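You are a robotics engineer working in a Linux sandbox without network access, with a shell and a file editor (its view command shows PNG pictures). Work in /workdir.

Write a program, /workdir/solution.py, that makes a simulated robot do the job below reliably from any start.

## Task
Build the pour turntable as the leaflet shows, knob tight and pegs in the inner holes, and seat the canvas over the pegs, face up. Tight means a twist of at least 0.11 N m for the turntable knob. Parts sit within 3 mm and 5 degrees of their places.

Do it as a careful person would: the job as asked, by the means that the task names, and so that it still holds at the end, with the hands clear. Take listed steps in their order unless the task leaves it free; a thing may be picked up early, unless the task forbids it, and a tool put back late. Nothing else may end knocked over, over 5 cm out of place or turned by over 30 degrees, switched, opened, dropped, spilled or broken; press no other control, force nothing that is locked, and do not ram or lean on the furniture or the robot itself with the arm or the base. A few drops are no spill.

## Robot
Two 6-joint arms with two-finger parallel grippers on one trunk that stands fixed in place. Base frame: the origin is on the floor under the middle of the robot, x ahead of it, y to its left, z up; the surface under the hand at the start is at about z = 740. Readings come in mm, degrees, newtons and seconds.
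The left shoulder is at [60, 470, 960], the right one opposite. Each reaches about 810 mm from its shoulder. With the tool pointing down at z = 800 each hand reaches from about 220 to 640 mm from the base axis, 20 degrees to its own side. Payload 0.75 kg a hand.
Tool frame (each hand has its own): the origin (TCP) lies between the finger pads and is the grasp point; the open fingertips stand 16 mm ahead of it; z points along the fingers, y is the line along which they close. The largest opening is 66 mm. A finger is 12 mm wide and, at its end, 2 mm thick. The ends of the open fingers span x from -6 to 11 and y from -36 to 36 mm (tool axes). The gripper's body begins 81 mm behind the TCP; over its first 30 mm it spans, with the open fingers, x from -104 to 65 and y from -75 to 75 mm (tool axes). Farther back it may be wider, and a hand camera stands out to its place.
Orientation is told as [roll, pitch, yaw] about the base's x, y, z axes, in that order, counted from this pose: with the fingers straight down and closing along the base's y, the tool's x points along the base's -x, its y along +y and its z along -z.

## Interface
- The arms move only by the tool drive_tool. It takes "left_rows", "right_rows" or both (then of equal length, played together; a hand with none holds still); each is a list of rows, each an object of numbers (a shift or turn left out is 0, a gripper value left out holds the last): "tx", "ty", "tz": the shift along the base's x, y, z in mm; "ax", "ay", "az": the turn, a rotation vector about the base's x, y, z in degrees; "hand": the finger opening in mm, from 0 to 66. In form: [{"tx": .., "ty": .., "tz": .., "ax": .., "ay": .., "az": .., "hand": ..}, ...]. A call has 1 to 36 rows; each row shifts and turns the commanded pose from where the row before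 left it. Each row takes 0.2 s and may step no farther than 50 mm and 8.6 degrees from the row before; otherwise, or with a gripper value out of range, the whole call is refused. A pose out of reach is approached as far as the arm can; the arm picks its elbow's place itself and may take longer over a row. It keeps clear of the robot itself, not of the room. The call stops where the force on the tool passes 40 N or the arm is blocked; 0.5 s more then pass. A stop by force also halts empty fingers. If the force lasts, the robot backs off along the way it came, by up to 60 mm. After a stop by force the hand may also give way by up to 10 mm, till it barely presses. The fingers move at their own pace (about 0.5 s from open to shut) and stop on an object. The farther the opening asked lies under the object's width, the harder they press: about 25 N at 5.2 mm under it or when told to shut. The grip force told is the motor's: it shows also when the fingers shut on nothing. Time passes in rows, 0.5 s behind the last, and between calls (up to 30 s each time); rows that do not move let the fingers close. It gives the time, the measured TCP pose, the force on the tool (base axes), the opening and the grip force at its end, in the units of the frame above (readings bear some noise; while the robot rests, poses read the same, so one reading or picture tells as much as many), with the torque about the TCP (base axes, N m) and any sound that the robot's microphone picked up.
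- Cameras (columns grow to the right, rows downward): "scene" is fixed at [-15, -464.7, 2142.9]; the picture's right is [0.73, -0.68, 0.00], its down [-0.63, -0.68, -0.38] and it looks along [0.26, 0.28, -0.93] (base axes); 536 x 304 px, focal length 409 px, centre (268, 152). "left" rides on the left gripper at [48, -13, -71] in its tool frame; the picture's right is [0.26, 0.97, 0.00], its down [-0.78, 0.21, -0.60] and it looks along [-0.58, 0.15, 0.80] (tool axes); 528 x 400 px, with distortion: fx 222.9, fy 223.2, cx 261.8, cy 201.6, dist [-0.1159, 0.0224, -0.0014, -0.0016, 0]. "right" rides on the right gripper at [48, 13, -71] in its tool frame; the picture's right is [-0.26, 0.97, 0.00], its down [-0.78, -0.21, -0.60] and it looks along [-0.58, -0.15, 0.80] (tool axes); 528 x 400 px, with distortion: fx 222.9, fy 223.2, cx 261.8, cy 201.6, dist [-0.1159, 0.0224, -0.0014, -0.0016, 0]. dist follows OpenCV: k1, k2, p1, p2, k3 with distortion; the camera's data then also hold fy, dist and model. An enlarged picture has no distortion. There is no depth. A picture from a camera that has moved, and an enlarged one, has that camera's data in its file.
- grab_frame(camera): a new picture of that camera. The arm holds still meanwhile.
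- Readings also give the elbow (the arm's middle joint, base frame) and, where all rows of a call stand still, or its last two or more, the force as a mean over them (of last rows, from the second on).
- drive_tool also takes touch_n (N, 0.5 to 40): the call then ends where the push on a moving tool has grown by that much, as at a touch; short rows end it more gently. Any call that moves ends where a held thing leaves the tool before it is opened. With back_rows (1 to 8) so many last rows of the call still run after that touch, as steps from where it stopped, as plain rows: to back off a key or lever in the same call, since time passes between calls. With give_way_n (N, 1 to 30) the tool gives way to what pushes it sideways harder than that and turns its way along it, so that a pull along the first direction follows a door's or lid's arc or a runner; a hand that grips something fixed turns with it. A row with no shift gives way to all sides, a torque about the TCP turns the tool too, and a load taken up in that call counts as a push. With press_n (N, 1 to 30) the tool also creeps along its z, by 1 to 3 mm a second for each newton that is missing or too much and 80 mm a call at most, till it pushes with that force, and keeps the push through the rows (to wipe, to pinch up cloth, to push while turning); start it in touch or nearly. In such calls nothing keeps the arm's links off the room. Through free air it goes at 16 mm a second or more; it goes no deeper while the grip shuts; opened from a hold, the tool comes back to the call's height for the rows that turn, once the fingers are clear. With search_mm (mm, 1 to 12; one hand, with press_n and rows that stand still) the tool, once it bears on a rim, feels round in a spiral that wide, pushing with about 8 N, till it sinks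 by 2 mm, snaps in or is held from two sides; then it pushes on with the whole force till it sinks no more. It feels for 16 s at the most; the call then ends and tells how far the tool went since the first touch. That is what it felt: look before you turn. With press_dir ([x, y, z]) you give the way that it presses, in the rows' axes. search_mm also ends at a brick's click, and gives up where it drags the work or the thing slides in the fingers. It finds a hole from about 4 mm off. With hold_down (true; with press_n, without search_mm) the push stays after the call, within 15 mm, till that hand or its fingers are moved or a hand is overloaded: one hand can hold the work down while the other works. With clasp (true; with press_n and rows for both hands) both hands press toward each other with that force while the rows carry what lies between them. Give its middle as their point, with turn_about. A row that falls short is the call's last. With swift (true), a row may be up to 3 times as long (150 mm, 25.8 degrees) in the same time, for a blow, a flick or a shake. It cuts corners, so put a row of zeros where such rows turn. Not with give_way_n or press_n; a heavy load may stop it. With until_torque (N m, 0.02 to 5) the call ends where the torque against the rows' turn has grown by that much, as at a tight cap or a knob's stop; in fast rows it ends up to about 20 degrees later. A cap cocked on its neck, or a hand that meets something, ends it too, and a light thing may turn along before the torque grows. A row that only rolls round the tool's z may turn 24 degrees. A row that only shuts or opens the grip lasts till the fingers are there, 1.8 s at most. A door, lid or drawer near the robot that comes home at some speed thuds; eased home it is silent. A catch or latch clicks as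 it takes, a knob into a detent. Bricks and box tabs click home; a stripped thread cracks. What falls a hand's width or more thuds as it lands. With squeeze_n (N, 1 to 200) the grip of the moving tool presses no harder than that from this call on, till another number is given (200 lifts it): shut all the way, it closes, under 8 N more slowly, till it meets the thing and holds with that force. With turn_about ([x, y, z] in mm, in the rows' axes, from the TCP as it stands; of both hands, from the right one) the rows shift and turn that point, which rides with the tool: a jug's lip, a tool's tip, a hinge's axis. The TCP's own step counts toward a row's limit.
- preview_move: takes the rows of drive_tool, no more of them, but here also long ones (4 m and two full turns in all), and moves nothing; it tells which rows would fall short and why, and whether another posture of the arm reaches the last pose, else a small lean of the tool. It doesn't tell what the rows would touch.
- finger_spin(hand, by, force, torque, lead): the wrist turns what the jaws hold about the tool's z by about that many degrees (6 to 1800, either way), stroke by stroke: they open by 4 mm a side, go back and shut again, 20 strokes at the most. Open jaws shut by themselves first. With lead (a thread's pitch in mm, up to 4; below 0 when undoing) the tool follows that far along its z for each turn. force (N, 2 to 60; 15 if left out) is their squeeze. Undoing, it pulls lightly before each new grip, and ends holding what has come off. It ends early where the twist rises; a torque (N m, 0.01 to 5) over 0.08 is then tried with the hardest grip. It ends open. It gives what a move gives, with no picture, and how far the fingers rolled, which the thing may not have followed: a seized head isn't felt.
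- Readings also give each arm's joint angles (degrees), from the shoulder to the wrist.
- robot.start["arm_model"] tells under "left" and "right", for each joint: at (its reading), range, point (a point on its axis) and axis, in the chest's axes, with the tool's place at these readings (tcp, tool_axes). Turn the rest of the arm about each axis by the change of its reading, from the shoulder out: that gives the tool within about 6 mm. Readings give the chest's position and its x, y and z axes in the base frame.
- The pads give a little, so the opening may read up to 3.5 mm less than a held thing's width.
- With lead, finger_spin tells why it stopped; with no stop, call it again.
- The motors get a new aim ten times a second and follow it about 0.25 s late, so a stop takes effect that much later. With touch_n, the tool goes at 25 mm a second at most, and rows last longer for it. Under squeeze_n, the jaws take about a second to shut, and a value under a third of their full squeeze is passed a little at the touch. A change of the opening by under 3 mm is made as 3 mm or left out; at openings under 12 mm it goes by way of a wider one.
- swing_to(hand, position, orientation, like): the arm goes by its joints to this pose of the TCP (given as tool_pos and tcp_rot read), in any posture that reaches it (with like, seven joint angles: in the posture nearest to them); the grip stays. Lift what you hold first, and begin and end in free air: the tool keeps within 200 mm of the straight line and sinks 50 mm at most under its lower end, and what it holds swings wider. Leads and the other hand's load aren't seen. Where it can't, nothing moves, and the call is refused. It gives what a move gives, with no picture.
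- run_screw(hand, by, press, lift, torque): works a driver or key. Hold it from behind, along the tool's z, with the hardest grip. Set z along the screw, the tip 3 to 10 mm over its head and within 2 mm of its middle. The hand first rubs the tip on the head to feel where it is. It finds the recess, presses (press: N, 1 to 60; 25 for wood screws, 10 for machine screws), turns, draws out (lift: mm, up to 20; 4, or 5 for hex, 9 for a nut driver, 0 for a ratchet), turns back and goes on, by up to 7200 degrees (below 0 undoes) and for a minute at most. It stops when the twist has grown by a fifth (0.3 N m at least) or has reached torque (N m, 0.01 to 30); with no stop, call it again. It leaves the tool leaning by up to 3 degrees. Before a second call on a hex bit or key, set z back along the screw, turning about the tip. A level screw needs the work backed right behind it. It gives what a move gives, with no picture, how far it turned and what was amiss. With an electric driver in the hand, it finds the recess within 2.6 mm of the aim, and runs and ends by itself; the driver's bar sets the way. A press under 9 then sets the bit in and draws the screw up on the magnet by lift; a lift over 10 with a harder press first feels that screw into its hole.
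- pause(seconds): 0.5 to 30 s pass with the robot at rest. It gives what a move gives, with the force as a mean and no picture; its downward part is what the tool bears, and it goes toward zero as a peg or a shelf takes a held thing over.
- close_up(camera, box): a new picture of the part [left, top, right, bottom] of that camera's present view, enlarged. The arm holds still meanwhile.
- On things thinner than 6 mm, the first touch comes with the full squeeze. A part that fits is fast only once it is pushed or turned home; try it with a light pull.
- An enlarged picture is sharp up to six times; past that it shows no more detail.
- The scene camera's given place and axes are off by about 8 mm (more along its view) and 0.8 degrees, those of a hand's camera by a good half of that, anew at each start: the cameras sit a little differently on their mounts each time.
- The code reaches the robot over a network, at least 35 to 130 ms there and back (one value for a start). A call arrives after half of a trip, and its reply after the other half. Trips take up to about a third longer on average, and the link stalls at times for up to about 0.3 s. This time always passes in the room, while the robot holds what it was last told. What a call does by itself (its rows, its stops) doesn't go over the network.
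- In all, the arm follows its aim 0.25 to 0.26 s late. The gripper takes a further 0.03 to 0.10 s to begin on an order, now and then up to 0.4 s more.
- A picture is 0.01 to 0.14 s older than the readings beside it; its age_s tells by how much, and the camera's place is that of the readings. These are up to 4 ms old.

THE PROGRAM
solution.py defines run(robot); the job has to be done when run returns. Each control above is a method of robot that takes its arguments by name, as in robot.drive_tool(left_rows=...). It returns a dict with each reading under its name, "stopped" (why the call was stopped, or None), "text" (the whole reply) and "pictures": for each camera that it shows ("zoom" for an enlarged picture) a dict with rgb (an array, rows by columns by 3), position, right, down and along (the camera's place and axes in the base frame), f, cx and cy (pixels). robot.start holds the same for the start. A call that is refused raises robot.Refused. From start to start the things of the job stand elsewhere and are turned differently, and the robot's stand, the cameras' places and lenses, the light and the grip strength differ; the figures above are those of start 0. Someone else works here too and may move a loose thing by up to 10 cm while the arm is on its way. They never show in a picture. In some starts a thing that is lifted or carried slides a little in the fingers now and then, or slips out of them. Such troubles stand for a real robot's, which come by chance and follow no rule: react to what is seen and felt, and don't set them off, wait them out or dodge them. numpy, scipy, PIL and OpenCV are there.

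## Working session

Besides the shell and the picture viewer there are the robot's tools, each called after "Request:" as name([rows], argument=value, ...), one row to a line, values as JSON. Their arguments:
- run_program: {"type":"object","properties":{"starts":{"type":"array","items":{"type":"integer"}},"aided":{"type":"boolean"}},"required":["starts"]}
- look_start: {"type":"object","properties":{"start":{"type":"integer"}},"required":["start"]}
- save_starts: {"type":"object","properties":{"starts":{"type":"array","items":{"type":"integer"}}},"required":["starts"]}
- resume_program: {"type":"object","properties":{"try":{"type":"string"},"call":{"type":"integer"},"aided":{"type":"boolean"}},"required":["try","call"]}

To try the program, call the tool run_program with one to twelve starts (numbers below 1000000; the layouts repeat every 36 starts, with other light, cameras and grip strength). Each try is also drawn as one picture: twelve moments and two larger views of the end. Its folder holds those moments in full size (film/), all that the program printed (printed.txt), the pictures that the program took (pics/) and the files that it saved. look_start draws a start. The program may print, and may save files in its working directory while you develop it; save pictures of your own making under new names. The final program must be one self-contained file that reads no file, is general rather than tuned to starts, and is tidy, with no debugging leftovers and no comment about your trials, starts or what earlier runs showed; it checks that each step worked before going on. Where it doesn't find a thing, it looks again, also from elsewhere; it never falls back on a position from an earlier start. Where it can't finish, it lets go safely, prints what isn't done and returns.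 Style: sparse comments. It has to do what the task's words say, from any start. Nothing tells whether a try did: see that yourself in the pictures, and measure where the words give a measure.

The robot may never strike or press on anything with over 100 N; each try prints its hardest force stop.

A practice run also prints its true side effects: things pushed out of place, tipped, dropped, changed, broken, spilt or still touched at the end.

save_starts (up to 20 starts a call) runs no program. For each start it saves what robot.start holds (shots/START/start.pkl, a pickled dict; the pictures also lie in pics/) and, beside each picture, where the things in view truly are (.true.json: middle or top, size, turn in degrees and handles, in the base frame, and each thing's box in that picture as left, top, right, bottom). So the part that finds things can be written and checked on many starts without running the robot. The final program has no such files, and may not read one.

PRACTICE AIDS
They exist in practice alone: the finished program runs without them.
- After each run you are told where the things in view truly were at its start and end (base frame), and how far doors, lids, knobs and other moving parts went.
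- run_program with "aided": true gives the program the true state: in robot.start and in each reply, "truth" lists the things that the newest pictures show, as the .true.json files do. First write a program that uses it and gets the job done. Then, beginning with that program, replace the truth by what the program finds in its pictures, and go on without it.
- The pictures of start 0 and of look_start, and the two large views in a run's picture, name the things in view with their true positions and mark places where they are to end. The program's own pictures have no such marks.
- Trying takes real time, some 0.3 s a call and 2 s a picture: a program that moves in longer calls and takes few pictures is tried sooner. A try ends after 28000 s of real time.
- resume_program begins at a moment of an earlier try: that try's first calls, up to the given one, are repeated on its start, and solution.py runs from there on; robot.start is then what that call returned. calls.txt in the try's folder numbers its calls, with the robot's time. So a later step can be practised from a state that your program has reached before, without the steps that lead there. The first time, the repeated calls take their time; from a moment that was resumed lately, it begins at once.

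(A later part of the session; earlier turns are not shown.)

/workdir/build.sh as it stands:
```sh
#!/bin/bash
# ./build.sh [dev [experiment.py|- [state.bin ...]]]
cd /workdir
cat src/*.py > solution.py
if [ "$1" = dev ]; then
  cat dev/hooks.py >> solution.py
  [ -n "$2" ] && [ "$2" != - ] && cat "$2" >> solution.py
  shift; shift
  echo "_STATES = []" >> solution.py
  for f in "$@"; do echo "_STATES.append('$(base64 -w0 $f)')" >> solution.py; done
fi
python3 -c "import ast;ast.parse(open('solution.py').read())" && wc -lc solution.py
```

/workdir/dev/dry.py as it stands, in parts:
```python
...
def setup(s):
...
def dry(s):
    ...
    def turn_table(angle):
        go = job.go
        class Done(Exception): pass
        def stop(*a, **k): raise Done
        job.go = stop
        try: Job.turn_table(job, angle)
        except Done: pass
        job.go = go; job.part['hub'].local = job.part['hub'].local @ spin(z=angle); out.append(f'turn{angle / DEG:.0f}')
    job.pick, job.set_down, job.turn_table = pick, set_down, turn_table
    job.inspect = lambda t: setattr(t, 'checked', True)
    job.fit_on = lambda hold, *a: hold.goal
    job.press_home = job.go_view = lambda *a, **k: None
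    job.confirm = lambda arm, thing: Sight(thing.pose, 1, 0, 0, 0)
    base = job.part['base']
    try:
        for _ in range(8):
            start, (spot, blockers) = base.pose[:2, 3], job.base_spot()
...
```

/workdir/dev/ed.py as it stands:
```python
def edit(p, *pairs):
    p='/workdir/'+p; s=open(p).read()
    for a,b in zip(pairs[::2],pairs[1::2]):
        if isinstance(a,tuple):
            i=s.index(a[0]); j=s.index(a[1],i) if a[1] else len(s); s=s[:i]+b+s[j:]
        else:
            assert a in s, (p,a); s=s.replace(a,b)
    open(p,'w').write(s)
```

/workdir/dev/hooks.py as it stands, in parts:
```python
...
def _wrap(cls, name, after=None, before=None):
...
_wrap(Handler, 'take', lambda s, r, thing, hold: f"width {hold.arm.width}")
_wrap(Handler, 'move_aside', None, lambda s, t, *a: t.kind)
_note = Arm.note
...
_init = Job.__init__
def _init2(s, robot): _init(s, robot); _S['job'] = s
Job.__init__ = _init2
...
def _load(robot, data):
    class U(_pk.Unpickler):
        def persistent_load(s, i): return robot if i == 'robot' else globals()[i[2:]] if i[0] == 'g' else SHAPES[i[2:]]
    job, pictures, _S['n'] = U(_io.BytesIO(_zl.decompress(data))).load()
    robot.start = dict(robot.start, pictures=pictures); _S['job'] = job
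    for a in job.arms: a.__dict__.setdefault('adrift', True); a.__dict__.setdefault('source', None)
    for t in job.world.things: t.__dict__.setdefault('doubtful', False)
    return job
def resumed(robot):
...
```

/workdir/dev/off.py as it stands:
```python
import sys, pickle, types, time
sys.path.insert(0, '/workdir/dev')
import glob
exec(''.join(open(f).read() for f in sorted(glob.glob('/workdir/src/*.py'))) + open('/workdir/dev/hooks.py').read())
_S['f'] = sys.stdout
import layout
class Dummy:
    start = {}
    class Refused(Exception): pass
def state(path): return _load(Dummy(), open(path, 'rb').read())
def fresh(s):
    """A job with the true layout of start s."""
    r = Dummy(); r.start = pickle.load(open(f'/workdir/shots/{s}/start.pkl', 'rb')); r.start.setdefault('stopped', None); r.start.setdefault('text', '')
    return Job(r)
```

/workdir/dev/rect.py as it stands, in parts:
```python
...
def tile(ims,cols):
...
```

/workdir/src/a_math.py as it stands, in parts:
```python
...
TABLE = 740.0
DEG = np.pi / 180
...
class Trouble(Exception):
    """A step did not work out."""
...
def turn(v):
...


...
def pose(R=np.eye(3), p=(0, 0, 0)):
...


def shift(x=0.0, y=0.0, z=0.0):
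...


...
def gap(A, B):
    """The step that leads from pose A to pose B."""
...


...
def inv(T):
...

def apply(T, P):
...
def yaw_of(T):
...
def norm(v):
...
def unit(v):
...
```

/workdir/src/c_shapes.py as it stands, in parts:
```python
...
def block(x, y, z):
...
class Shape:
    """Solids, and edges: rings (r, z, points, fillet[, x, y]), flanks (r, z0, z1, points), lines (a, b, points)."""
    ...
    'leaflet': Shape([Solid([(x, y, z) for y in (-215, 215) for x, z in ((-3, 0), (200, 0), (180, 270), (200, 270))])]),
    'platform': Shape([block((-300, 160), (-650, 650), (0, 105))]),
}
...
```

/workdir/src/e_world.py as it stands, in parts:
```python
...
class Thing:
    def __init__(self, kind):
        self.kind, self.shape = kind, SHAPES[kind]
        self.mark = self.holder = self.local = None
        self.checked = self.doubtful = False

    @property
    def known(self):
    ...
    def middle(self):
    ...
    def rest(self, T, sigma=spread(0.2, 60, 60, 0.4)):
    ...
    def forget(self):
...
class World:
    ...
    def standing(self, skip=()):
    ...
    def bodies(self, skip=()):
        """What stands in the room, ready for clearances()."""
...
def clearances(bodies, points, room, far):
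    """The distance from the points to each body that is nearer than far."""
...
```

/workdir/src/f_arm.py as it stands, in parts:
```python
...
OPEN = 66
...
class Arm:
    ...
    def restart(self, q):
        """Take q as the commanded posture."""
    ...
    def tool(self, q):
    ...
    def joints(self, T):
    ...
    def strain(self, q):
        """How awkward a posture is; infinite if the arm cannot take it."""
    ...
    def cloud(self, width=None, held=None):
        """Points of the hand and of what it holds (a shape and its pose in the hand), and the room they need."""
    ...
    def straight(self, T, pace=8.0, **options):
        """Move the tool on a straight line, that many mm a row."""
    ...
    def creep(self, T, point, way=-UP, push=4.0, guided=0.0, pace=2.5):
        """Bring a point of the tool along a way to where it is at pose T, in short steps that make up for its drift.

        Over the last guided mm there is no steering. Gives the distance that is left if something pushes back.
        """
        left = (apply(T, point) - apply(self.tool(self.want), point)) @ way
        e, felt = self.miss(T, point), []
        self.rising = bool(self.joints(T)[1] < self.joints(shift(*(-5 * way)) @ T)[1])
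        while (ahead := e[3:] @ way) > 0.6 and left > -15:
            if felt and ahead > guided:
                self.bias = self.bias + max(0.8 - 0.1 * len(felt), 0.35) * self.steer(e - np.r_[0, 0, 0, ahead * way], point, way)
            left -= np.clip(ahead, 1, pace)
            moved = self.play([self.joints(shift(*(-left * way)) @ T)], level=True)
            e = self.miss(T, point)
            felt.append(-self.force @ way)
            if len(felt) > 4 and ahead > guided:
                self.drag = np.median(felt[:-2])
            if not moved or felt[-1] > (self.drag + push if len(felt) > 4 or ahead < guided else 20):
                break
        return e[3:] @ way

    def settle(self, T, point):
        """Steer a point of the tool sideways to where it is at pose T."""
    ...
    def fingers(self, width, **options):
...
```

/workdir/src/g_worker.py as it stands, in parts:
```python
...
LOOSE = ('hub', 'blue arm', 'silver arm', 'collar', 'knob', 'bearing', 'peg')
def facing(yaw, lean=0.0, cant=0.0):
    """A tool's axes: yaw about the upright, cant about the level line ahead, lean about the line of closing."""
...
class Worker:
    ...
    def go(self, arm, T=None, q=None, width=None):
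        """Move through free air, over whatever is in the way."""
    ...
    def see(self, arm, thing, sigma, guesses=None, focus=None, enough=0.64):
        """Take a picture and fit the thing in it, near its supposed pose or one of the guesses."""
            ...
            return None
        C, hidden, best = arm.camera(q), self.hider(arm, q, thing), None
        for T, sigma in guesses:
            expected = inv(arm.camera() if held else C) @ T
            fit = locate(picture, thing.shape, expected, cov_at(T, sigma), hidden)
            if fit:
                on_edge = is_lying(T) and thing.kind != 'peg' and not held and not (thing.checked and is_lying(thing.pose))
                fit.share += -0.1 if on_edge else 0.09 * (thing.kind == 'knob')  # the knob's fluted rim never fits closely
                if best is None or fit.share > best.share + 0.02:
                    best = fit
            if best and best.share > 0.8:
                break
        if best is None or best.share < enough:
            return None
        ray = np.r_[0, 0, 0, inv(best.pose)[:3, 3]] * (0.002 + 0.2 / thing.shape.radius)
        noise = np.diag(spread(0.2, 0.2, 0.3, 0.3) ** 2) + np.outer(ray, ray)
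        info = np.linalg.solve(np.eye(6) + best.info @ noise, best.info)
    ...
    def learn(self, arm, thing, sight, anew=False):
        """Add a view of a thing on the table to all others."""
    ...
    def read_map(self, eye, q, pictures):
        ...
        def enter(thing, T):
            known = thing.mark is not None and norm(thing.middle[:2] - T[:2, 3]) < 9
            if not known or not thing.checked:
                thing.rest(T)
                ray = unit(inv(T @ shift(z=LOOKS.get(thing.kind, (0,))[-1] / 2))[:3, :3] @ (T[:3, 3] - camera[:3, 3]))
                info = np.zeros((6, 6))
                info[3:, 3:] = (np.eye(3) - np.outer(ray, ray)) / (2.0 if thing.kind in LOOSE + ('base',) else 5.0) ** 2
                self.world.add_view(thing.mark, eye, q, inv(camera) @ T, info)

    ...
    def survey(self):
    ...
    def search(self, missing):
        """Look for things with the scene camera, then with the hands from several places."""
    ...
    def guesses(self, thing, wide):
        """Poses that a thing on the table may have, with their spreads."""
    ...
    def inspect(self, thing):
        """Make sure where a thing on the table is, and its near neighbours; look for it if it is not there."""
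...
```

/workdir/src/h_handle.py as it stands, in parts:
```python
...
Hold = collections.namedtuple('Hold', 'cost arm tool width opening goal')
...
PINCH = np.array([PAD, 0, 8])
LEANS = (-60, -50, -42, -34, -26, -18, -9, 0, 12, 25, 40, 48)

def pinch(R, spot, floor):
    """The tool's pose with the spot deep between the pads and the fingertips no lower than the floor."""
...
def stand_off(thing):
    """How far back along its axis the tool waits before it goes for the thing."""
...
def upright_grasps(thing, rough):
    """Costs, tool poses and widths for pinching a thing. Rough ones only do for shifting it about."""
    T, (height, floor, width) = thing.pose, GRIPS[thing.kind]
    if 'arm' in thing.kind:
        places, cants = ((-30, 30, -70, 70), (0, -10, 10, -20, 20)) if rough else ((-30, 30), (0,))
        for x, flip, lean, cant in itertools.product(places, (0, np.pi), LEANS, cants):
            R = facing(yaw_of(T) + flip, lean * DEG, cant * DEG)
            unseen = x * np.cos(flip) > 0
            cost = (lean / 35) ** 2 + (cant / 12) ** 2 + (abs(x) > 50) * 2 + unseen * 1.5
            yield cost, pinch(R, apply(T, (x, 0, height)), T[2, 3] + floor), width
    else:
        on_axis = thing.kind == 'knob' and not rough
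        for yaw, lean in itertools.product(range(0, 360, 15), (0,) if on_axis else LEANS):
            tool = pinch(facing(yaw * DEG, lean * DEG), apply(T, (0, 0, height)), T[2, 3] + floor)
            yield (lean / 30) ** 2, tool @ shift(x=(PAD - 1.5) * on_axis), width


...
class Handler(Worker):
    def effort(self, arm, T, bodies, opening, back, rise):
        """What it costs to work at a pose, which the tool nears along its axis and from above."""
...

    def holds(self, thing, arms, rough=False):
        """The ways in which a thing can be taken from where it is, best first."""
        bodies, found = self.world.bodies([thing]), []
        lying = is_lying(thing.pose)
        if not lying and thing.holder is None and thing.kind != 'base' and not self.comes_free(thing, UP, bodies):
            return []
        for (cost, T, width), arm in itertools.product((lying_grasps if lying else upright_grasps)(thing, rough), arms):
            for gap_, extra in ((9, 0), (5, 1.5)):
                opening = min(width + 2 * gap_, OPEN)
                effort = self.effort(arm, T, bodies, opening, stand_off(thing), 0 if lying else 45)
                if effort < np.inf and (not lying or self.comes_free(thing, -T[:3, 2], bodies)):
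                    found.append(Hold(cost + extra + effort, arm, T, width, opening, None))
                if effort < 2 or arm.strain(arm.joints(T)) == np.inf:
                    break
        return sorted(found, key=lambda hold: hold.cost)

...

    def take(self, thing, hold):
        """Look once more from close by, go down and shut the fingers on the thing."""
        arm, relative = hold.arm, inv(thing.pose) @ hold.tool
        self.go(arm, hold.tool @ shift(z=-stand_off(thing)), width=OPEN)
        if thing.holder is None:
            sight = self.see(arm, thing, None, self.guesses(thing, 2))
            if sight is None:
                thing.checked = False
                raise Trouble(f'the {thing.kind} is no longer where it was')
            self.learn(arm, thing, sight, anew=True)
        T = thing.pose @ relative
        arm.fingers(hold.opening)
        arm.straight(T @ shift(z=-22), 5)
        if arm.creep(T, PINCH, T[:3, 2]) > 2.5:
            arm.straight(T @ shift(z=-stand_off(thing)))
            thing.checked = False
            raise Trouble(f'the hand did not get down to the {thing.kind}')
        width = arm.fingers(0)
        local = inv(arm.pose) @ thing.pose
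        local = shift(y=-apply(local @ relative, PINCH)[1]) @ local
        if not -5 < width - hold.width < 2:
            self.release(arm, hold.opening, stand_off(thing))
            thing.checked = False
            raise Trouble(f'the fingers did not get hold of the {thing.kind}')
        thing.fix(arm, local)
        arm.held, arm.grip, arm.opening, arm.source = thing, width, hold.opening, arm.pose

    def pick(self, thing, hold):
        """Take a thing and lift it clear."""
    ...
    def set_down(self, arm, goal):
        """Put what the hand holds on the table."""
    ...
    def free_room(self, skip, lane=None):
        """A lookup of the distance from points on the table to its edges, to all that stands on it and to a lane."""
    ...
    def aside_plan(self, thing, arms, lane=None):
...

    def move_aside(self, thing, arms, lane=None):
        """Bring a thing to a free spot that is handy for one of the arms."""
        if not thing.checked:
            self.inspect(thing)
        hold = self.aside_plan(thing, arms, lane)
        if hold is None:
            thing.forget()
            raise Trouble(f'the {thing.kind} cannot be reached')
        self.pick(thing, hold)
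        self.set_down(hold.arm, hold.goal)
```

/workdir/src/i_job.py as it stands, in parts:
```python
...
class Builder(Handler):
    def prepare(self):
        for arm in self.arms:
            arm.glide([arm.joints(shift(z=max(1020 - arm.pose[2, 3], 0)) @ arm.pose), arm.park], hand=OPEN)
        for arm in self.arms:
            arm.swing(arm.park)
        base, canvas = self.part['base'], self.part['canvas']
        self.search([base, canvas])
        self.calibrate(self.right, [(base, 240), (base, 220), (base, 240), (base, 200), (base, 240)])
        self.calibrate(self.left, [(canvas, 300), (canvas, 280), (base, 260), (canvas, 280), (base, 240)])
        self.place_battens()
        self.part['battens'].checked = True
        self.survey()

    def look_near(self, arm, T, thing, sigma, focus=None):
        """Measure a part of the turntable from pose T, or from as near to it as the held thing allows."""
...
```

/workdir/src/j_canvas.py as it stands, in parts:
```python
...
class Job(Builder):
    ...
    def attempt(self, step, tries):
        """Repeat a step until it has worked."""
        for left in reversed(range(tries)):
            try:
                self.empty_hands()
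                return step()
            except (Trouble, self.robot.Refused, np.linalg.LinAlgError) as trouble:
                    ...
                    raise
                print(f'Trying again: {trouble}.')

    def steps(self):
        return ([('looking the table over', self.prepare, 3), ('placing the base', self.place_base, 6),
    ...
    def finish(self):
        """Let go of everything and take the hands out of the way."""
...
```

```bash
cd /workdir && python3 - <<'E'
exec(open('/workdir/dev/ed.py').read())
edit('src/c_shapes.py',"    'platform': Shape([block((-300, 160), (-650, 650), (0, 105))]),","    'platform': Shape([block((-300, 174), (-650, 650), (0, 119))]),  # with the room that the robot keeps from itself")
edit('src/f_arm.py',
"""                break
        return e[3:] @ way
""","""                break
        if left <= -15:  # the robot has cut rows short
            self.restart(self.q)
            self.adrift = True
        return e[3:] @ way
""")
edit('src/e_world.py',"        self.checked = self.doubtful = False\n","        self.checked = self.doubtful = False\n        self.bad_holds = []\n")
edit('src/g_worker.py',
"""                if best is None or fit.share > best.share + 0.02:""",
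"""                fit.share -= max(60 - fit.count, 0) / 100 * (thing.mark is not None and not thing.checked and len(guesses) > 1)
                if best is None or fit.share > best.share + 0.02:""",
"""            if not known or not thing.checked:
""","""            if not thing.known or eye is self.scene and not (known and thing.checked):
""","known = thing.mark is not None and norm(thing.middle[:2] - T[:2, 3]) < 9","still_there = thing.mark is not None and norm(thing.middle[:2] - T[:2, 3]) < 9",
"not (known and thing.checked)","not (still_there and thing.checked)")
edit('src/h_handle.py',
"""            for gap_, extra in ((9, 0), (5, 1.5)):
""","""            cost += sum(4 for old in thing.bad_holds if old.arm is arm and norm(gap(old.tool, T) * (50, 50, 50, 1, 1, 1)) < 15)
            for gap_, extra in ((9, 0), (5, 1.5)):
""",
"""            thing.checked = False
            raise Trouble(f'the hand did not get down""","""            thing.checked = False
            thing.bad_holds.append(hold)
            raise Trouble(f'the hand did not get down""",
"""            thing.checked = False
            raise Trouble(f'the fingers did not get hold""","""            thing.checked = False
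            thing.bad_holds.append(hold)
            raise Trouble(f'the fingers did not get hold""")
edit('src/i_job.py',"""        self.part['battens'].checked = True
        self.survey()
""","""        self.part['battens'].checked = True
        with contextlib.suppress(Trouble):
            self.search([thing for thing in self.world.things if thing.kind in LOOSE])
""")
edit('src/j_canvas.py',"""                print(f'Trying again: {trouble}.')
""","""                print(f'Trying again: {trouble}.')
                self.left.adrift = self.right.adrift = True
""")
edit('dev/hooks.py',"t.__dict__.setdefault('doubtful', False)","t.__dict__.setdefault('doubtful', False); t.__dict__.setdefault('bad_holds', [])",
"def _init2(s, robot)","_pk_Hold = Hold\ndef _init2(s, robot)")
E
time python3 dev/dry.py 0 4 14 22 21 1 5 6 7 8 9 10 13 17 18 19 20 23 | cut -c1-300; cat > dev/x1.py <<'E'
def experiment(robot):
    job = resumed(robot)
    job.attempt(job.set_pegs, 12); job.attempt(job.seat_canvas, 6); job.finish()
E
ls runs/033_start58/*.bin runs/033_start21/*.bin | tr '\n' ' '
```

```text
0: slide:r0 base[416, -122] R498 L691 bear:r1 hub:r0 blue:r3 turn30 silv:l3 coll:r6 knob:r0 peg:l1 peg:l6 peg:r4 turn-90 peg:l1 canvas 3 [21s]
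4: slide:l0 base[368, -26] R540 L584 bear:r2 hub:r0 aside(blue:r5) blue:r3 silv:r4 coll:r6 turn30 knob:r7 peg:l1 peg:l1 canvas 2 [15s]
14: slide:r0 base[352, -26] R531 L576 aside(knob:l8) bear:r0 hub:r0 blue:r4 silv:r3 aside(coll:r10) coll:r6 knob:r0 peg:l1 peg:l3 turn-60 peg:l3 peg:l3 canvas 2 [34s]
22: slide:r0 base[392, -66] R523 L630 bear:r1 hub:r0 blue:r5 silv:r4 coll:r6 knob:r0 peg:l1 peg:l3 aside(peg:l13) peg:l3 peg:r2 turn20 canvas 2 [48s]
21: slide:r0 base[456, -114] R532 L706 bear:r0 hub:r0 blue:r6 silv:r4 coll:r7 knob:r0 peg:l1 peg:l8 peg:r3 turn30 peg:r2 canvas 3 [23s]
1: slide:r0 base[392, -42] R542 L610 bear:r1 hub:r0 blue:r7 silv:r4 coll:r6 knob:r0 peg:l1 peg:l1 turn60 peg:l2 peg:r2 canvas 4 [14s]
5: slide:r0 base[408, -66] R533 L639 aside(knob:r1) bear:r0 hub:r1 blue:r3 silv:r6 coll:r6 knob:r0 peg:l1 peg:l3 peg:l5 turn60 peg:l3 canvas 2 [15s]
6: aside(blue:r0) slide:r0 base[432, -90] R532 L672 aside(knob:r2) bear:r0 hub:r0 blue:r3 silv:r3 coll:r7 knob:r0 peg:l1 peg:l4 peg:r5 peg:r1 turn10 canvas 3 [19s]
7: aside(knob:r1) slide:l0 base[400, -50] R540 L621 bear:r1 hub:r0 blue:r3 turn30 silv:r3 coll:r6 knob:r0 peg:l2 peg:l3 peg:l5 peg:r2 canvas 4 [25s]
8: aside(coll:r0) slide:r1 base[360, -26] R536 L580 bear:r0 hub:r0 FAIL Trouble('the blue arm cannot be reached') [7s]
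9: slide:r1 base[408, -66] R533 L639 bear:r1 hub:r0 blue:r3 silv:r4 coll:r6 knob:r1 peg:l1 peg:l3 peg:l4 peg:r1 turn10 canvas 3 [15s]
10: slide:r1 base[448, -98] R538 L688 bear:r0 hub:r0 blue:r3 silv:r4 coll:r6 knob:r0 peg:l1 turn60 peg:l2 peg:r7 peg:r2 turn30 canvas 3 [20s]
13: aside(knob:r0) slide:l1 base[408, -66] R533 L639 bear:r0 hub:r0 blue:r7 silv:r3 coll:r7 knob:r0 peg:l1 peg:l1 peg:l5 peg:r4 canvas 5 [22s]
17: base[443, -101] R532 L688 bear:r0 hub:r0 blue:r3 silv:r4 coll:r6 knob:r0 peg:l1 peg:l5 turn-90 peg:l2 peg:r1 canvas 4 [17s]
18: slide:r0 base[368, -122] R465 L667 bear:r1 hub:r0 blue:r3 silv:r4 coll:r6 knob:r0 peg:l1 peg:l5 peg:r3 peg:r4 turn20 canvas 2 [14s]
19: slide:r0 base[384, -50] R530 L613 bear:r0 hub:r0 blue:r3 silv:r3 coll:r7 knob:r0 peg:l1 peg:l3 peg:l3 peg:r2 canvas 3 [11s]
20: slide:r0 base[416, -66] R538 L643 bear:r0 hub:r0 aside(blue:r4) blue:r3 silv:r4 turn-30 coll:r6 knob:r2 peg:l1 peg:l1 turn90 peg:l2 turn30 peg:r2 turn20 canvas 2 [37s]
23: slide:l2 base[368, -34] R534 L591 aside(knob:r2) bear:r0 hub:r0 blue:r3 silv:r3 turn-30 coll:r6 knob:r0 peg:l1 peg:l4 peg:l4 peg:l4 canvas 3 [26s]
runs/033_start21/state_0000.bin runs/033_start21/state_0042.bin runs/033_start21/state_0062.bin runs/033_start21/state_0131.bin runs/033_start21/state_0204.bin runs/033_start21/state_0258.bin runs/033_start21/state_0326.bin runs/033_start21/state_0384.bin runs/033_start21/state_0496.bin runs/033_start21/state_0546.bin runs/033_start58/state_0000.bin runs/033_start58/state_0047.bin runs/033_start58/state_0067.bin runs/033_start58/state_0137.bin runs/033_start58/state_0201.bin runs/033_start58/state_0256.bin runs/033_start58/state_0335.bin runs/033_start58/state_0383.bin runs/033_start58/state_0485.bin runs/033_start58/state_0544.bin 
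real	3m16.550s
user	6m19.582s
sys	0m0.846s
```

```bash
cd /workdir && cat > dev/t1.py <<'E'
src=open('/workdir/dev/dry.py').read().split("if __name__")[0]; exec(src)
for s in range(24):
    job=setup(s)
    r=[(t.kind,t.pose[:2,3].round().tolist(),round(yaw_of(t.pose)/DEG)) for t in job.world.things if t.kind in LOOSE and t.known and (t.pose[0,3]<245)]
    if r: print(s,r)
job=setup(8); t=job.part['blue arm']
print([(x.kind,x.pose[:2,3].round().tolist()) for x in job.world.standing() if norm(x.pose[:2,3]-t.pose[:2,3])<220])
E
python3 dev/t1.py
```

```text
4 [('blue arm', [234.0, -262.0], -99)]
8 [('blue arm', [220.0, -387.0], -96), ('peg', [235.0, 235.0], 0), ('peg', [235.0, 285.0], 0)]
11 [('bearing', [242.0, -57.0], -110), ('peg', [223.0, 65.0], 0), ('peg', [235.0, 235.0], 0)]
14 [('collar', [214.0, -85.0], -6)]
20 [('blue arm', [239.0, -355.0], -97)]
[('hub', [323.0, -325.0]), ('blue arm', [220.0, -387.0]), ('knob', [271.0, -176.0])]
```

```bash
cd /workdir && cat > dev/t1.py <<'E'
src=open('/workdir/dev/dry.py').read().split("if __name__")[0]; exec(src)
job=setup(8); t=job.part['blue arm']; job.part['hub'].forget(); arm=job.right
res=[]
for x,flip,lean,cant in itertools.product((-110,-70,-30,30,70,110),(0,np.pi),LEANS,(0,20,-20,30,-30,40,-40)):
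    R=facing(yaw_of(t.pose)+flip,lean*DEG,cant*DEG); T=pinch(R,apply(t.pose,(x,0,7)),TABLE+2.2)
    pts,room=arm.cloud(38); poses=(T,T@shift(z=-37),shift(z=45)@T)
    st=max(arm.strain(arm.joints(X)) for X in poses)
    if st<99:
        P=np.vstack([apply(X,pts) for X in poses]); r=np.tile(room,3)
        g=clearances(job.world.bodies([t]),P,r,30).min()
        res.append((round(float(g),1),x,int(flip),lean,cant,round(float(st),1),round(float((apply(T,pts)[:,2]-room).min()-TABLE),1)))
for r in sorted(res,key=lambda r:-min(r[0],10)+abs(r[4])/8-3*(r[6]>.5))[:14]: print(r)
E
python3 dev/t1.py
```

```text
(13.6, -110, 0, -26, -20, 0.5, -3.1)
(15.3, -110, 0, -18, -20, 0.4, -2.5)
(13.3, -110, 0, -9, -20, 0.3, -1.8)
(10.2, -110, 0, 0, -20, 0.3, -1.1)
(11.2, -110, 3, 0, 20, 0.0, -1.1)
(14.5, -110, 3, 12, 20, 0.0, -2.1)
(13.4, -110, 3, 25, 20, 0.0, -3.0)
(11.2, -70, 0, -18, -20, 0.4, -2.5)
(10.3, -70, 3, 12, 20, 0.0, -2.1)
(9.4, -70, 0, -26, -20, 0.4, -3.1)
(9.2, -70, 0, -9, -20, 0.3, -1.8)
(9.2, -70, 3, 25, 20, 0.0, -3.0)
(11.5, -110, 0, -26, -30, 0.4, -6.2)
(21.7, -110, 0, -18, -30, 0.3, -5.7)
```

```bash
cd /workdir && python3 - <<'E'
exec(open('/workdir/dev/ed.py').read())
edit('src/h_handle.py',
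"(0, -10, 10, -20, 20)) if rough","(0, -10, 10)) if rough",
("    def move_aside(self",None),
'''    def push_plan(self, thing):
        """A Hold for pushing a thing, with two fingertips, to where it can be gripped."""
        start, middle, bar = thing.pose, thing.middle, 'arm' in thing.kind
        P, bodies, others = apply(start, thing.shape.cloud), self.world.bodies(), self.world.bodies([thing])
        width, best = min(thing.shape.high[0], 40), Hold(40, *[None] * 5)
        for heading in yaw_of(start) + (np.array([90, 270]) if bar else np.arange(0, 360, 30)) * DEG:
            way = turn((0, 0, heading))[:, 0]
            behind = np.r_[(middle - way * (((middle - P) @ way).max() + 12))[:2], TABLE + 7]
            gaps = [clearances(others, P + t * SHOVE * way, np.zeros(len(P)), 12).min() for t in (0, 0.3, 0.6, 1)]
            pushes = []
            for flip, lean, arm in itertools.product((0, np.pi), LEANS[3:-2], self.arms):
                T = pinch(facing(heading + flip, lean * DEG), behind, TABLE + 3)
                cost = self.effort(arm, T, bodies, width, 45, 0) + self.effort(arm, shift(*SHOVE * way) @ T, others, width, 45, 0)
                pushes.append(Hold(cost + (lean / 35) ** 2, arm, T, width, width, shift(*SHOVE * way) @ start))
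            push = min(pushes, key=lambda push: push.cost)
            if push.cost < best.cost and min(gaps) >= min(gaps[0], 8) and self.free_room([thing])(push.goal[:3, 3]) > 10:
                moved = Thing(thing.kind)
                moved.rest(push.goal)
                cost = push.cost + min((hold.cost for hold in self.holds(moved, self.arms, True, others)), default=25)
                best = min(best, push._replace(cost=cost), key=lambda push: push.cost)
        return best if best.arm else None

    def push(self, thing, hold):
        arm, start = hold.arm, thing.pose
        T = self.approach(thing, hold, 45)
        way = hold.goal[:3, 3] - start[:3, 3]
        arm.fingers(hold.opening)
        if arm.creep(T, PINCH, T[:3, 2]) < 3:
            arm.creep(shift(*way * (1 + 7 / SHOVE)) @ T, PINCH, unit(way), push=8, pace=4)
            thing.rest(shift(*way) @ thing.pose)
            arm.straight(shift(*-6 * unit(way)) @ arm.tool(arm.want))
        arm.straight(arm.tool(arm.want) @ shift(z=-45))
        thing.checked = False

    def move_aside(self, thing, arms, lane=None):
        """Bring a thing to a free spot that is handy for one of the arms, or at least out of a tight corner."""
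        if not thing.checked:
            self.inspect(thing)
        if hold := self.aside_plan(thing, arms, lane):
            self.pick(thing, hold)
            self.set_down(hold.arm, hold.goal)
        elif hold := self.push_plan(thing):
            self.push(thing, hold)
        else:
            thing.forget()
            raise Trouble(f'the {thing.kind} cannot be reached')
''',
"""    def holds(self, thing, arms, rough=False):""","""    def holds(self, thing, arms, rough=False, bodies=None):""",
"bodies, found = self.world.bodies([thing]), []","bodies, found = bodies or self.world.bodies([thing]), []",
("    def take(self, thing, hold):","        arm.fingers(hold.opening)\n        arm.straight(T @ shift(z=-22)"),
'''    def approach(self, thing, hold, back):
        """Stop short of a thing and look once more. Gives the tool's pose at the thing as it is then."""
        arm, start = hold.arm, thing.pose
        self.go(arm, hold.tool @ shift(z=-back), width=OPEN)
        if thing.holder is None:
            sight = self.see(arm, thing, None, self.guesses(thing, 2))
            if sight is None:
                thing.checked = False
                raise Trouble(f'the {thing.kind} is no longer where it was')
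            self.learn(arm, thing, sight, anew=True)
        return thing.pose @ inv(start) @ hold.tool

    def take(self, thing, hold):
        """Go down to a thing and shut the fingers on it."""
        arm, T = hold.arm, self.approach(thing, hold, stand_off(thing))
''',
"local = shift(y=-apply(local @ relative, PINCH)[1]) @ local","local = shift(y=-apply(inv(arm.pose) @ T, PINCH)[1]) @ local",
"LEANS = (","SHOVE = 40.0\nLEANS = (")
edit('dev/hooks.py',"_wrap(Handler, 'move_aside'","_wrap(Handler, 'push', None, lambda s, t, h: f'{t.kind} {h.cost:.1f} {h.goal[:3, 3]}')\n_wrap(Handler, 'move_aside'")
edit('dev/dry.py',"    job.pick, job.set_down,","    def push(thing, hold): thing.rest(hold.goal); thing.checked = True; out.append(f'push({thing.kind[:4]}:{hold.arm.name[0]}{hold.cost:.0f})')\n    job.push = push\n    job.pick, job.set_down,")
E
python3 dev/dry.py 8 4 20 11| cut -c1-300;  ./build.sh dev dev/x1.py runs/033_start58/state_0485.bin
```

```text
8: aside(coll:r0) slide:r1 base[360, -26] R536 L580 bear:r0 hub:r0 FAIL Trouble('the blue arm cannot be reached') [6s]
4: slide:l0 base[368, -26] R540 L584 bear:r2 hub:r0 aside(blue:r5) blue:r3 silv:r4 coll:r6 turn30 knob:r7 peg:l1 peg:l1 canvas 2 [14s]
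20: slide:r0 base[416, -66] R538 L643 bear:r0 hub:r0 aside(blue:r4) blue:r3 silv:r4 turn-30 coll:r6 knob:r2 peg:l1 peg:l1 turn90 peg:l2 turn30 peg:r2 turn20 canvas 2 [35s]
11: slide:l0 base[384, -50] R530 L613 bear:r1 hub:r0 blue:r3 silv:r4 coll:r6 knob:r0 peg:l1 turn-30 peg:l9 turn90 peg:l3 peg:r1 turn-30 canvas 3 [32s]
  2400 187046 solution.py
```

```bash
cd /workdir && cat > dev/t1.py <<'E'
src=open('/workdir/dev/dry.py').read().split("if __name__")[0]; exec(src)
job=setup(8); t=job.part['blue arm']; job.part['hub'].forget(); arm=job.right
heading=yaw_of(t.pose)+np.pi/2; way=turn((0,0,heading))[:,0]; P=apply(t.pose,t.shape.cloud)
behind = np.r_[(t.middle - way * (((t.middle - P) @ way).max() + 12))[:2], TABLE + 7]; print(behind)
for flip,lean in itertools.product((0,np.pi),LEANS[3:-2]):
    T=pinch(facing(heading+flip,lean*DEG),behind,TABLE+3); pts,room=arm.cloud(40); poses=(T,T@shift(z=-45))
    Q=np.vstack([apply(X,pts) for X in poses]); r=np.tile(room,2)
    print(int(flip),lean,[round(float(arm.strain(arm.joints(X))),1) for X in poses],(arm.joints(T)/DEG).round(),clearances(job.world.bodies(),Q,r,20).round(1))
E
python3 dev/t1.py
```

```text
[ 198.1 -384.7  747. ]
0 -34 [inf, inf] [  77.   20.  171. -112.   37. -161.] [ 20.    7.  -62.5]
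0 -26 [inf, inf] [  63.   12.  171. -116.   27. -174.] [ 20.    6.6 -61.7]
0 -18 [inf, inf] [  50.    7.  169. -111.   16.  166.] [ 20.    6.3 -61.4]
0 -9 [inf, inf] [ 39.   5. 164. -59.   7. 104.] [ 20.    4.5 -52. ]
0 0 [1.9, 0.0] [ 31.   7. 160.   0.  14.  37.] [ 20.    3.2 -41.2]
0 12 [0.1, 0.0] [ 23.  11. 152.  13.  27.  17.] [ 20.    1.8 -24.3]
0 25 [0.0, 0.0] [ 18.  19. 144.  15.  42.  11.] [20.   0.3 -3.6]
3 -34 [inf, inf] [  16.   23.  139.   16.   51. -171.] [20.   0.5 16.9]
3 -26 [inf, inf] [  18.   18.  145.   16.   43. -169.] [20.   1.4 11.1]
3 -18 [inf, 0.8] [  22.   13.  150.   15.   34. -166.] [20.   2.4  3. ]
3 -9 [1.1, 0.7] [  26.    9.  156.   12.   24. -159.] [ 20.    3.5 -10.5]
3 0 [inf, 0.5] [  33.    6.  161.    0.   13. -141.] [ 20.    4.6 -25. ]
3 12 [inf, inf] [ 45.   6. 167. -94.   9. -36.] [ 20.    6.4 -35.6]
3 25 [inf, inf] [  65.   13.  171. -117.   27.    9.] [ 20.    6.6 -63.6]
```

```bash
cd /workdir && python3 - <<'E'
exec(open('/workdir/dev/ed.py').read())
edit('src/h_handle.py',".max() + 12))[:2]",".max() + 16))[:2]","(1 + 7 / SHOVE)","(1 + 11 / SHOVE)",
"itertools.product((0, np.pi), LEANS[3:-2], self.arms)","itertools.product(np.array([0, 168, 180, 192]) * DEG, LEANS[2:], self.arms)")
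E
python3 dev/dry.py 8 | cut -c1-300;  ./build.sh dev dev/x1.py runs/033_start58/state_0485.bin
```

```text
8: aside(coll:r0) slide:r1 base[360, -26] R536 L580 bear:r0 hub:r0 FAIL Trouble('the blue arm cannot be reached') [6s]
  2400 187069 solution.py
```

Request:
resume_program(try="runs/033_start58", call=485, aided=true)

```text
start 58: the program ran to its end; ended at 1155 s after 382 calls; force stops 0; side effects: none; picture: runs/034_start58/film.png
truly, at the start (base frame, mm): turntable base middle [390.0, -27.0, 790.0], turned 7.0 degrees; thrust bearing middle [703.0, -388.0, 746.0], turned 10.0 degrees; turntable hub middle [501.0, -278.0, 756.0], turned -82.0 degrees; blue turntable arm middle [260.0, -434.0, 746.0], turned -95.0 degrees; silver turntable arm middle [343.0, -344.0, 746.0], turned -91.0 degrees; brass collar middle [444.0, -451.0, 746.0], turned -11.0 degrees; canvas peg middle [279.0, 351.0, 762.0], turned -92.0 degrees; canvas peg middle [331.0, 277.0, 762.0], turned 147.0 degrees; canvas peg middle [359.0, 198.0, 751.0], turned -94.0 degrees; canvas peg middle [248.0, -125.0, 762.0], turned -37.0 degrees; class canvas middle [465.0, 210.0, 793.0], turned -90.0 degrees; turntable knob middle [457.0, -560.0, 747.0], turned -11.0 degrees
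truly, at the end (base frame, mm): turntable base middle [378.0, -53.0, 790.0], turned 7.0 degrees; turntable hub middle [378.0, -54.0, 797.0], turned -61.0 degrees; blue turntable arm middle [378.0, -54.0, 813.0], turned 28.0 degrees; silver turntable arm middle [378.0, -54.0, 813.0], turned -62.0 degrees; canvas peg middle [423.0, -135.0, 830.0], turned -51.0 degrees; canvas peg middle [335.0, 27.0, 831.0], turned 90.0 degrees; canvas peg middle [460.0, -11.0, 830.0], turned 111.0 degrees; canvas peg middle [297.0, -97.0, 830.0], turned 9.0 degrees; class canvas middle [376.0, -55.0, 852.0], turned -107.0 degrees
```

```bash
cd /workdir && dev/S 034 150 | grep -v rub; cat > dev/t1.py <<'E'
src=open('/workdir/dev/dry.py').read().split("if __name__")[0]; exec(src)
job=setup(8); t=job.part['blue arm']; job.part['hub'].forget(); arm=job.right
print(job.push_plan(t))
heading=yaw_of(t.pose)+np.pi/2; way=turn((0,0,heading))[:,0]; P=apply(t.pose,t.shape.cloud)
behind = np.r_[(t.middle - way * (((t.middle - P) @ way).max() + 16))[:2], TABLE + 7]; print(behind, job.free_room([t])(t.middle+40*way))
print([clearances(job.world.bodies([t]), P + k * SHOVE * way, np.zeros(len(P)), 12).min() for k in (0, 0.3, 0.6, 1)])
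for flip,lean in itertools.product((0,168,192),(-42,-34,-26,40,48)):
    T=pinch(facing(heading+flip*DEG,lean*DEG),behind,TABLE+3); pts,room=arm.cloud(40); poses=(T,T@shift(z=-45))
    Q=np.vstack([apply(X,pts) for X in poses]); r=np.tile(room,2)
    print(int(flip),lean,[round(float(arm.strain(arm.joints(X))),1) for X in poses],clearances(job.world.bodies(),Q,r,20).round(1),round((apply(T,pts)[:,2]-room).min()-TABLE,1),job.effort(arm,shift(*40*way)@T,job.world.bodies([t]),40,45,0))
E
python3 dev/t1.py
```

```text
== 034_start58  867 END t=1155 real=514 in calls 454
 543   move_aside peg
 646   turn_table 29.999999999999996
 784   see l peg share 0.66 n 67 d 119 off 1.6 FAILED
 792  turn_table -29.999999999999996
 861  seated True [ 0.6  1.6  0.  -2.  -1.2  0.2] [([376.0, -54.0, 854.0], -107.0, 2), ([378.0, -53.0, 790.0], 7.0, 0)]
 865  seated True [ 0.2  0.1 -0.1 -1.6 -1.3  0.6] [([376.0, -55.0, 852.0], -107.0, 0), ([378.0, -53.0, 790.0], 7.0, 0)]
None
[ 194.1 -384.3  747. ] 82.0
[np.int64(12), np.int64(12), np.int64(12), np.int64(12)]
0 -42 [inf, inf] [ 20.   11.6 -62.7] 2.9 inf
0 -34 [inf, inf] [ 20.   11.  -62.5] 3.0 inf
0 -26 [inf, inf] [ 20.   10.6 -61.7] 3.0 inf
0 40 [0.0, 0.0] [20.   0.7 16.3 13.4] 3.0 0.010006320328079438
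0 48 [0.0, 0.0] [20.  -2.  15.4 13.8] -7.3 inf
168 -42 [inf, inf] [20.  -1.2  9.2] 2.9 inf
168 -34 [inf, inf] [20.  -0.5  8.6] 3.0 inf
168 -26 [inf, 0.9] [20.   0.3 -0.9] 3.0 0.9199581361165378
168 40 [inf, inf] [ 20.    7.  -64.1] 3.0 inf
168 48 [inf, inf] [ 20.    7.4 -64.5] -7.3 inf
192 -42 [inf, inf] [20.  -1.2 13.5] 2.9 inf
192 -34 [inf, inf] [20.  -0.5 12.9] 3.0 inf
192 -26 [inf, inf] [20.   0.3 11.1] 3.0 inf
192 40 [inf, inf] [ 20.    7.  -64.1] 3.0 inf
192 48 [inf, inf] [ 20.    7.4 -64.5] -7.3 inf
```

```bash
cd /workdir && python3 - <<'E'
exec(open('/workdir/dev/ed.py').read())
edit('src/h_handle.py',".max() + 16))[:2]",".max() + 20))[:2]","(1 + 11 / SHOVE)","(1 + 12 / SHOVE)")
E
python3 dev/dry.py 8 | cut -c1-300;  ./build.sh dev -
```

```text
8: aside(coll:r0) slide:r1 base[360, -26] R536 L580 bear:r0 hub:r0 FAIL Trouble('the blue arm cannot be reached') [6s]
  2396 121953 solution.py
```

```bash
cd /workdir && cat > dev/t1.py <<'E'
src=open('/workdir/dev/dry.py').read().split("if __name__")[0]; exec(src)
job=setup(8); t=job.part['blue arm']; job.part['hub'].forget(); arm=job.right
h=job.push_plan(t); print(h and h.cost)
heading=yaw_of(t.pose)+np.pi/2; way=turn((0,0,heading))[:,0]; P=apply(t.pose,t.shape.cloud)
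behind = np.r_[(t.middle - way * (((t.middle - P) @ way).max() + 20))[:2], TABLE + 7]
for lean in (25,32,40):
    T=pinch(facing(heading,lean*DEG),behind,TABLE+3); pts,room=arm.cloud(40); poses=(T,T@shift(z=-45))
    Q=np.vstack([apply(X,pts) for X in poses]); r=np.tile(room,2)
    print(lean,clearances(job.world.bodies(),Q,r,20).round(1),job.effort(arm,T,job.world.bodies(),40,45,0))
E
python3 dev/t1.py
```

```text
None
25 [ 20.    4.6 -11.6] inf
32 [20.   2.9  0.3] inf
40 [20.   0.7 15.3  9.4] inf
```

```bash
cd /workdir && python3 - <<'E'
exec(open('/workdir/dev/ed.py').read())
edit('src/h_handle.py',".max() + 20))[:2]",".max() + 13))[:2]","(1 + 12 / SHOVE)","(1 + 9 / SHOVE)",
"T = pinch(facing(heading + flip, lean * DEG), behind, TABLE + 3)","T = pinch(facing(heading + flip, lean * DEG), behind - abs(lean) / 3 * way, TABLE + 3)")
E
python3 dev/dry.py 8 | cut -c1-300;  ./build.sh dev -
```

```text
8: aside(coll:r0) slide:r1 base[360, -26] R536 L580 bear:r0 hub:r0 push(blue:r9) blue:r4 silv:r4 coll:r6 knob:r0 peg:l1 peg:l4 peg:l4 turn-60 peg:l3 canvas 3 [23s]
  2396 121974 solution.py
```

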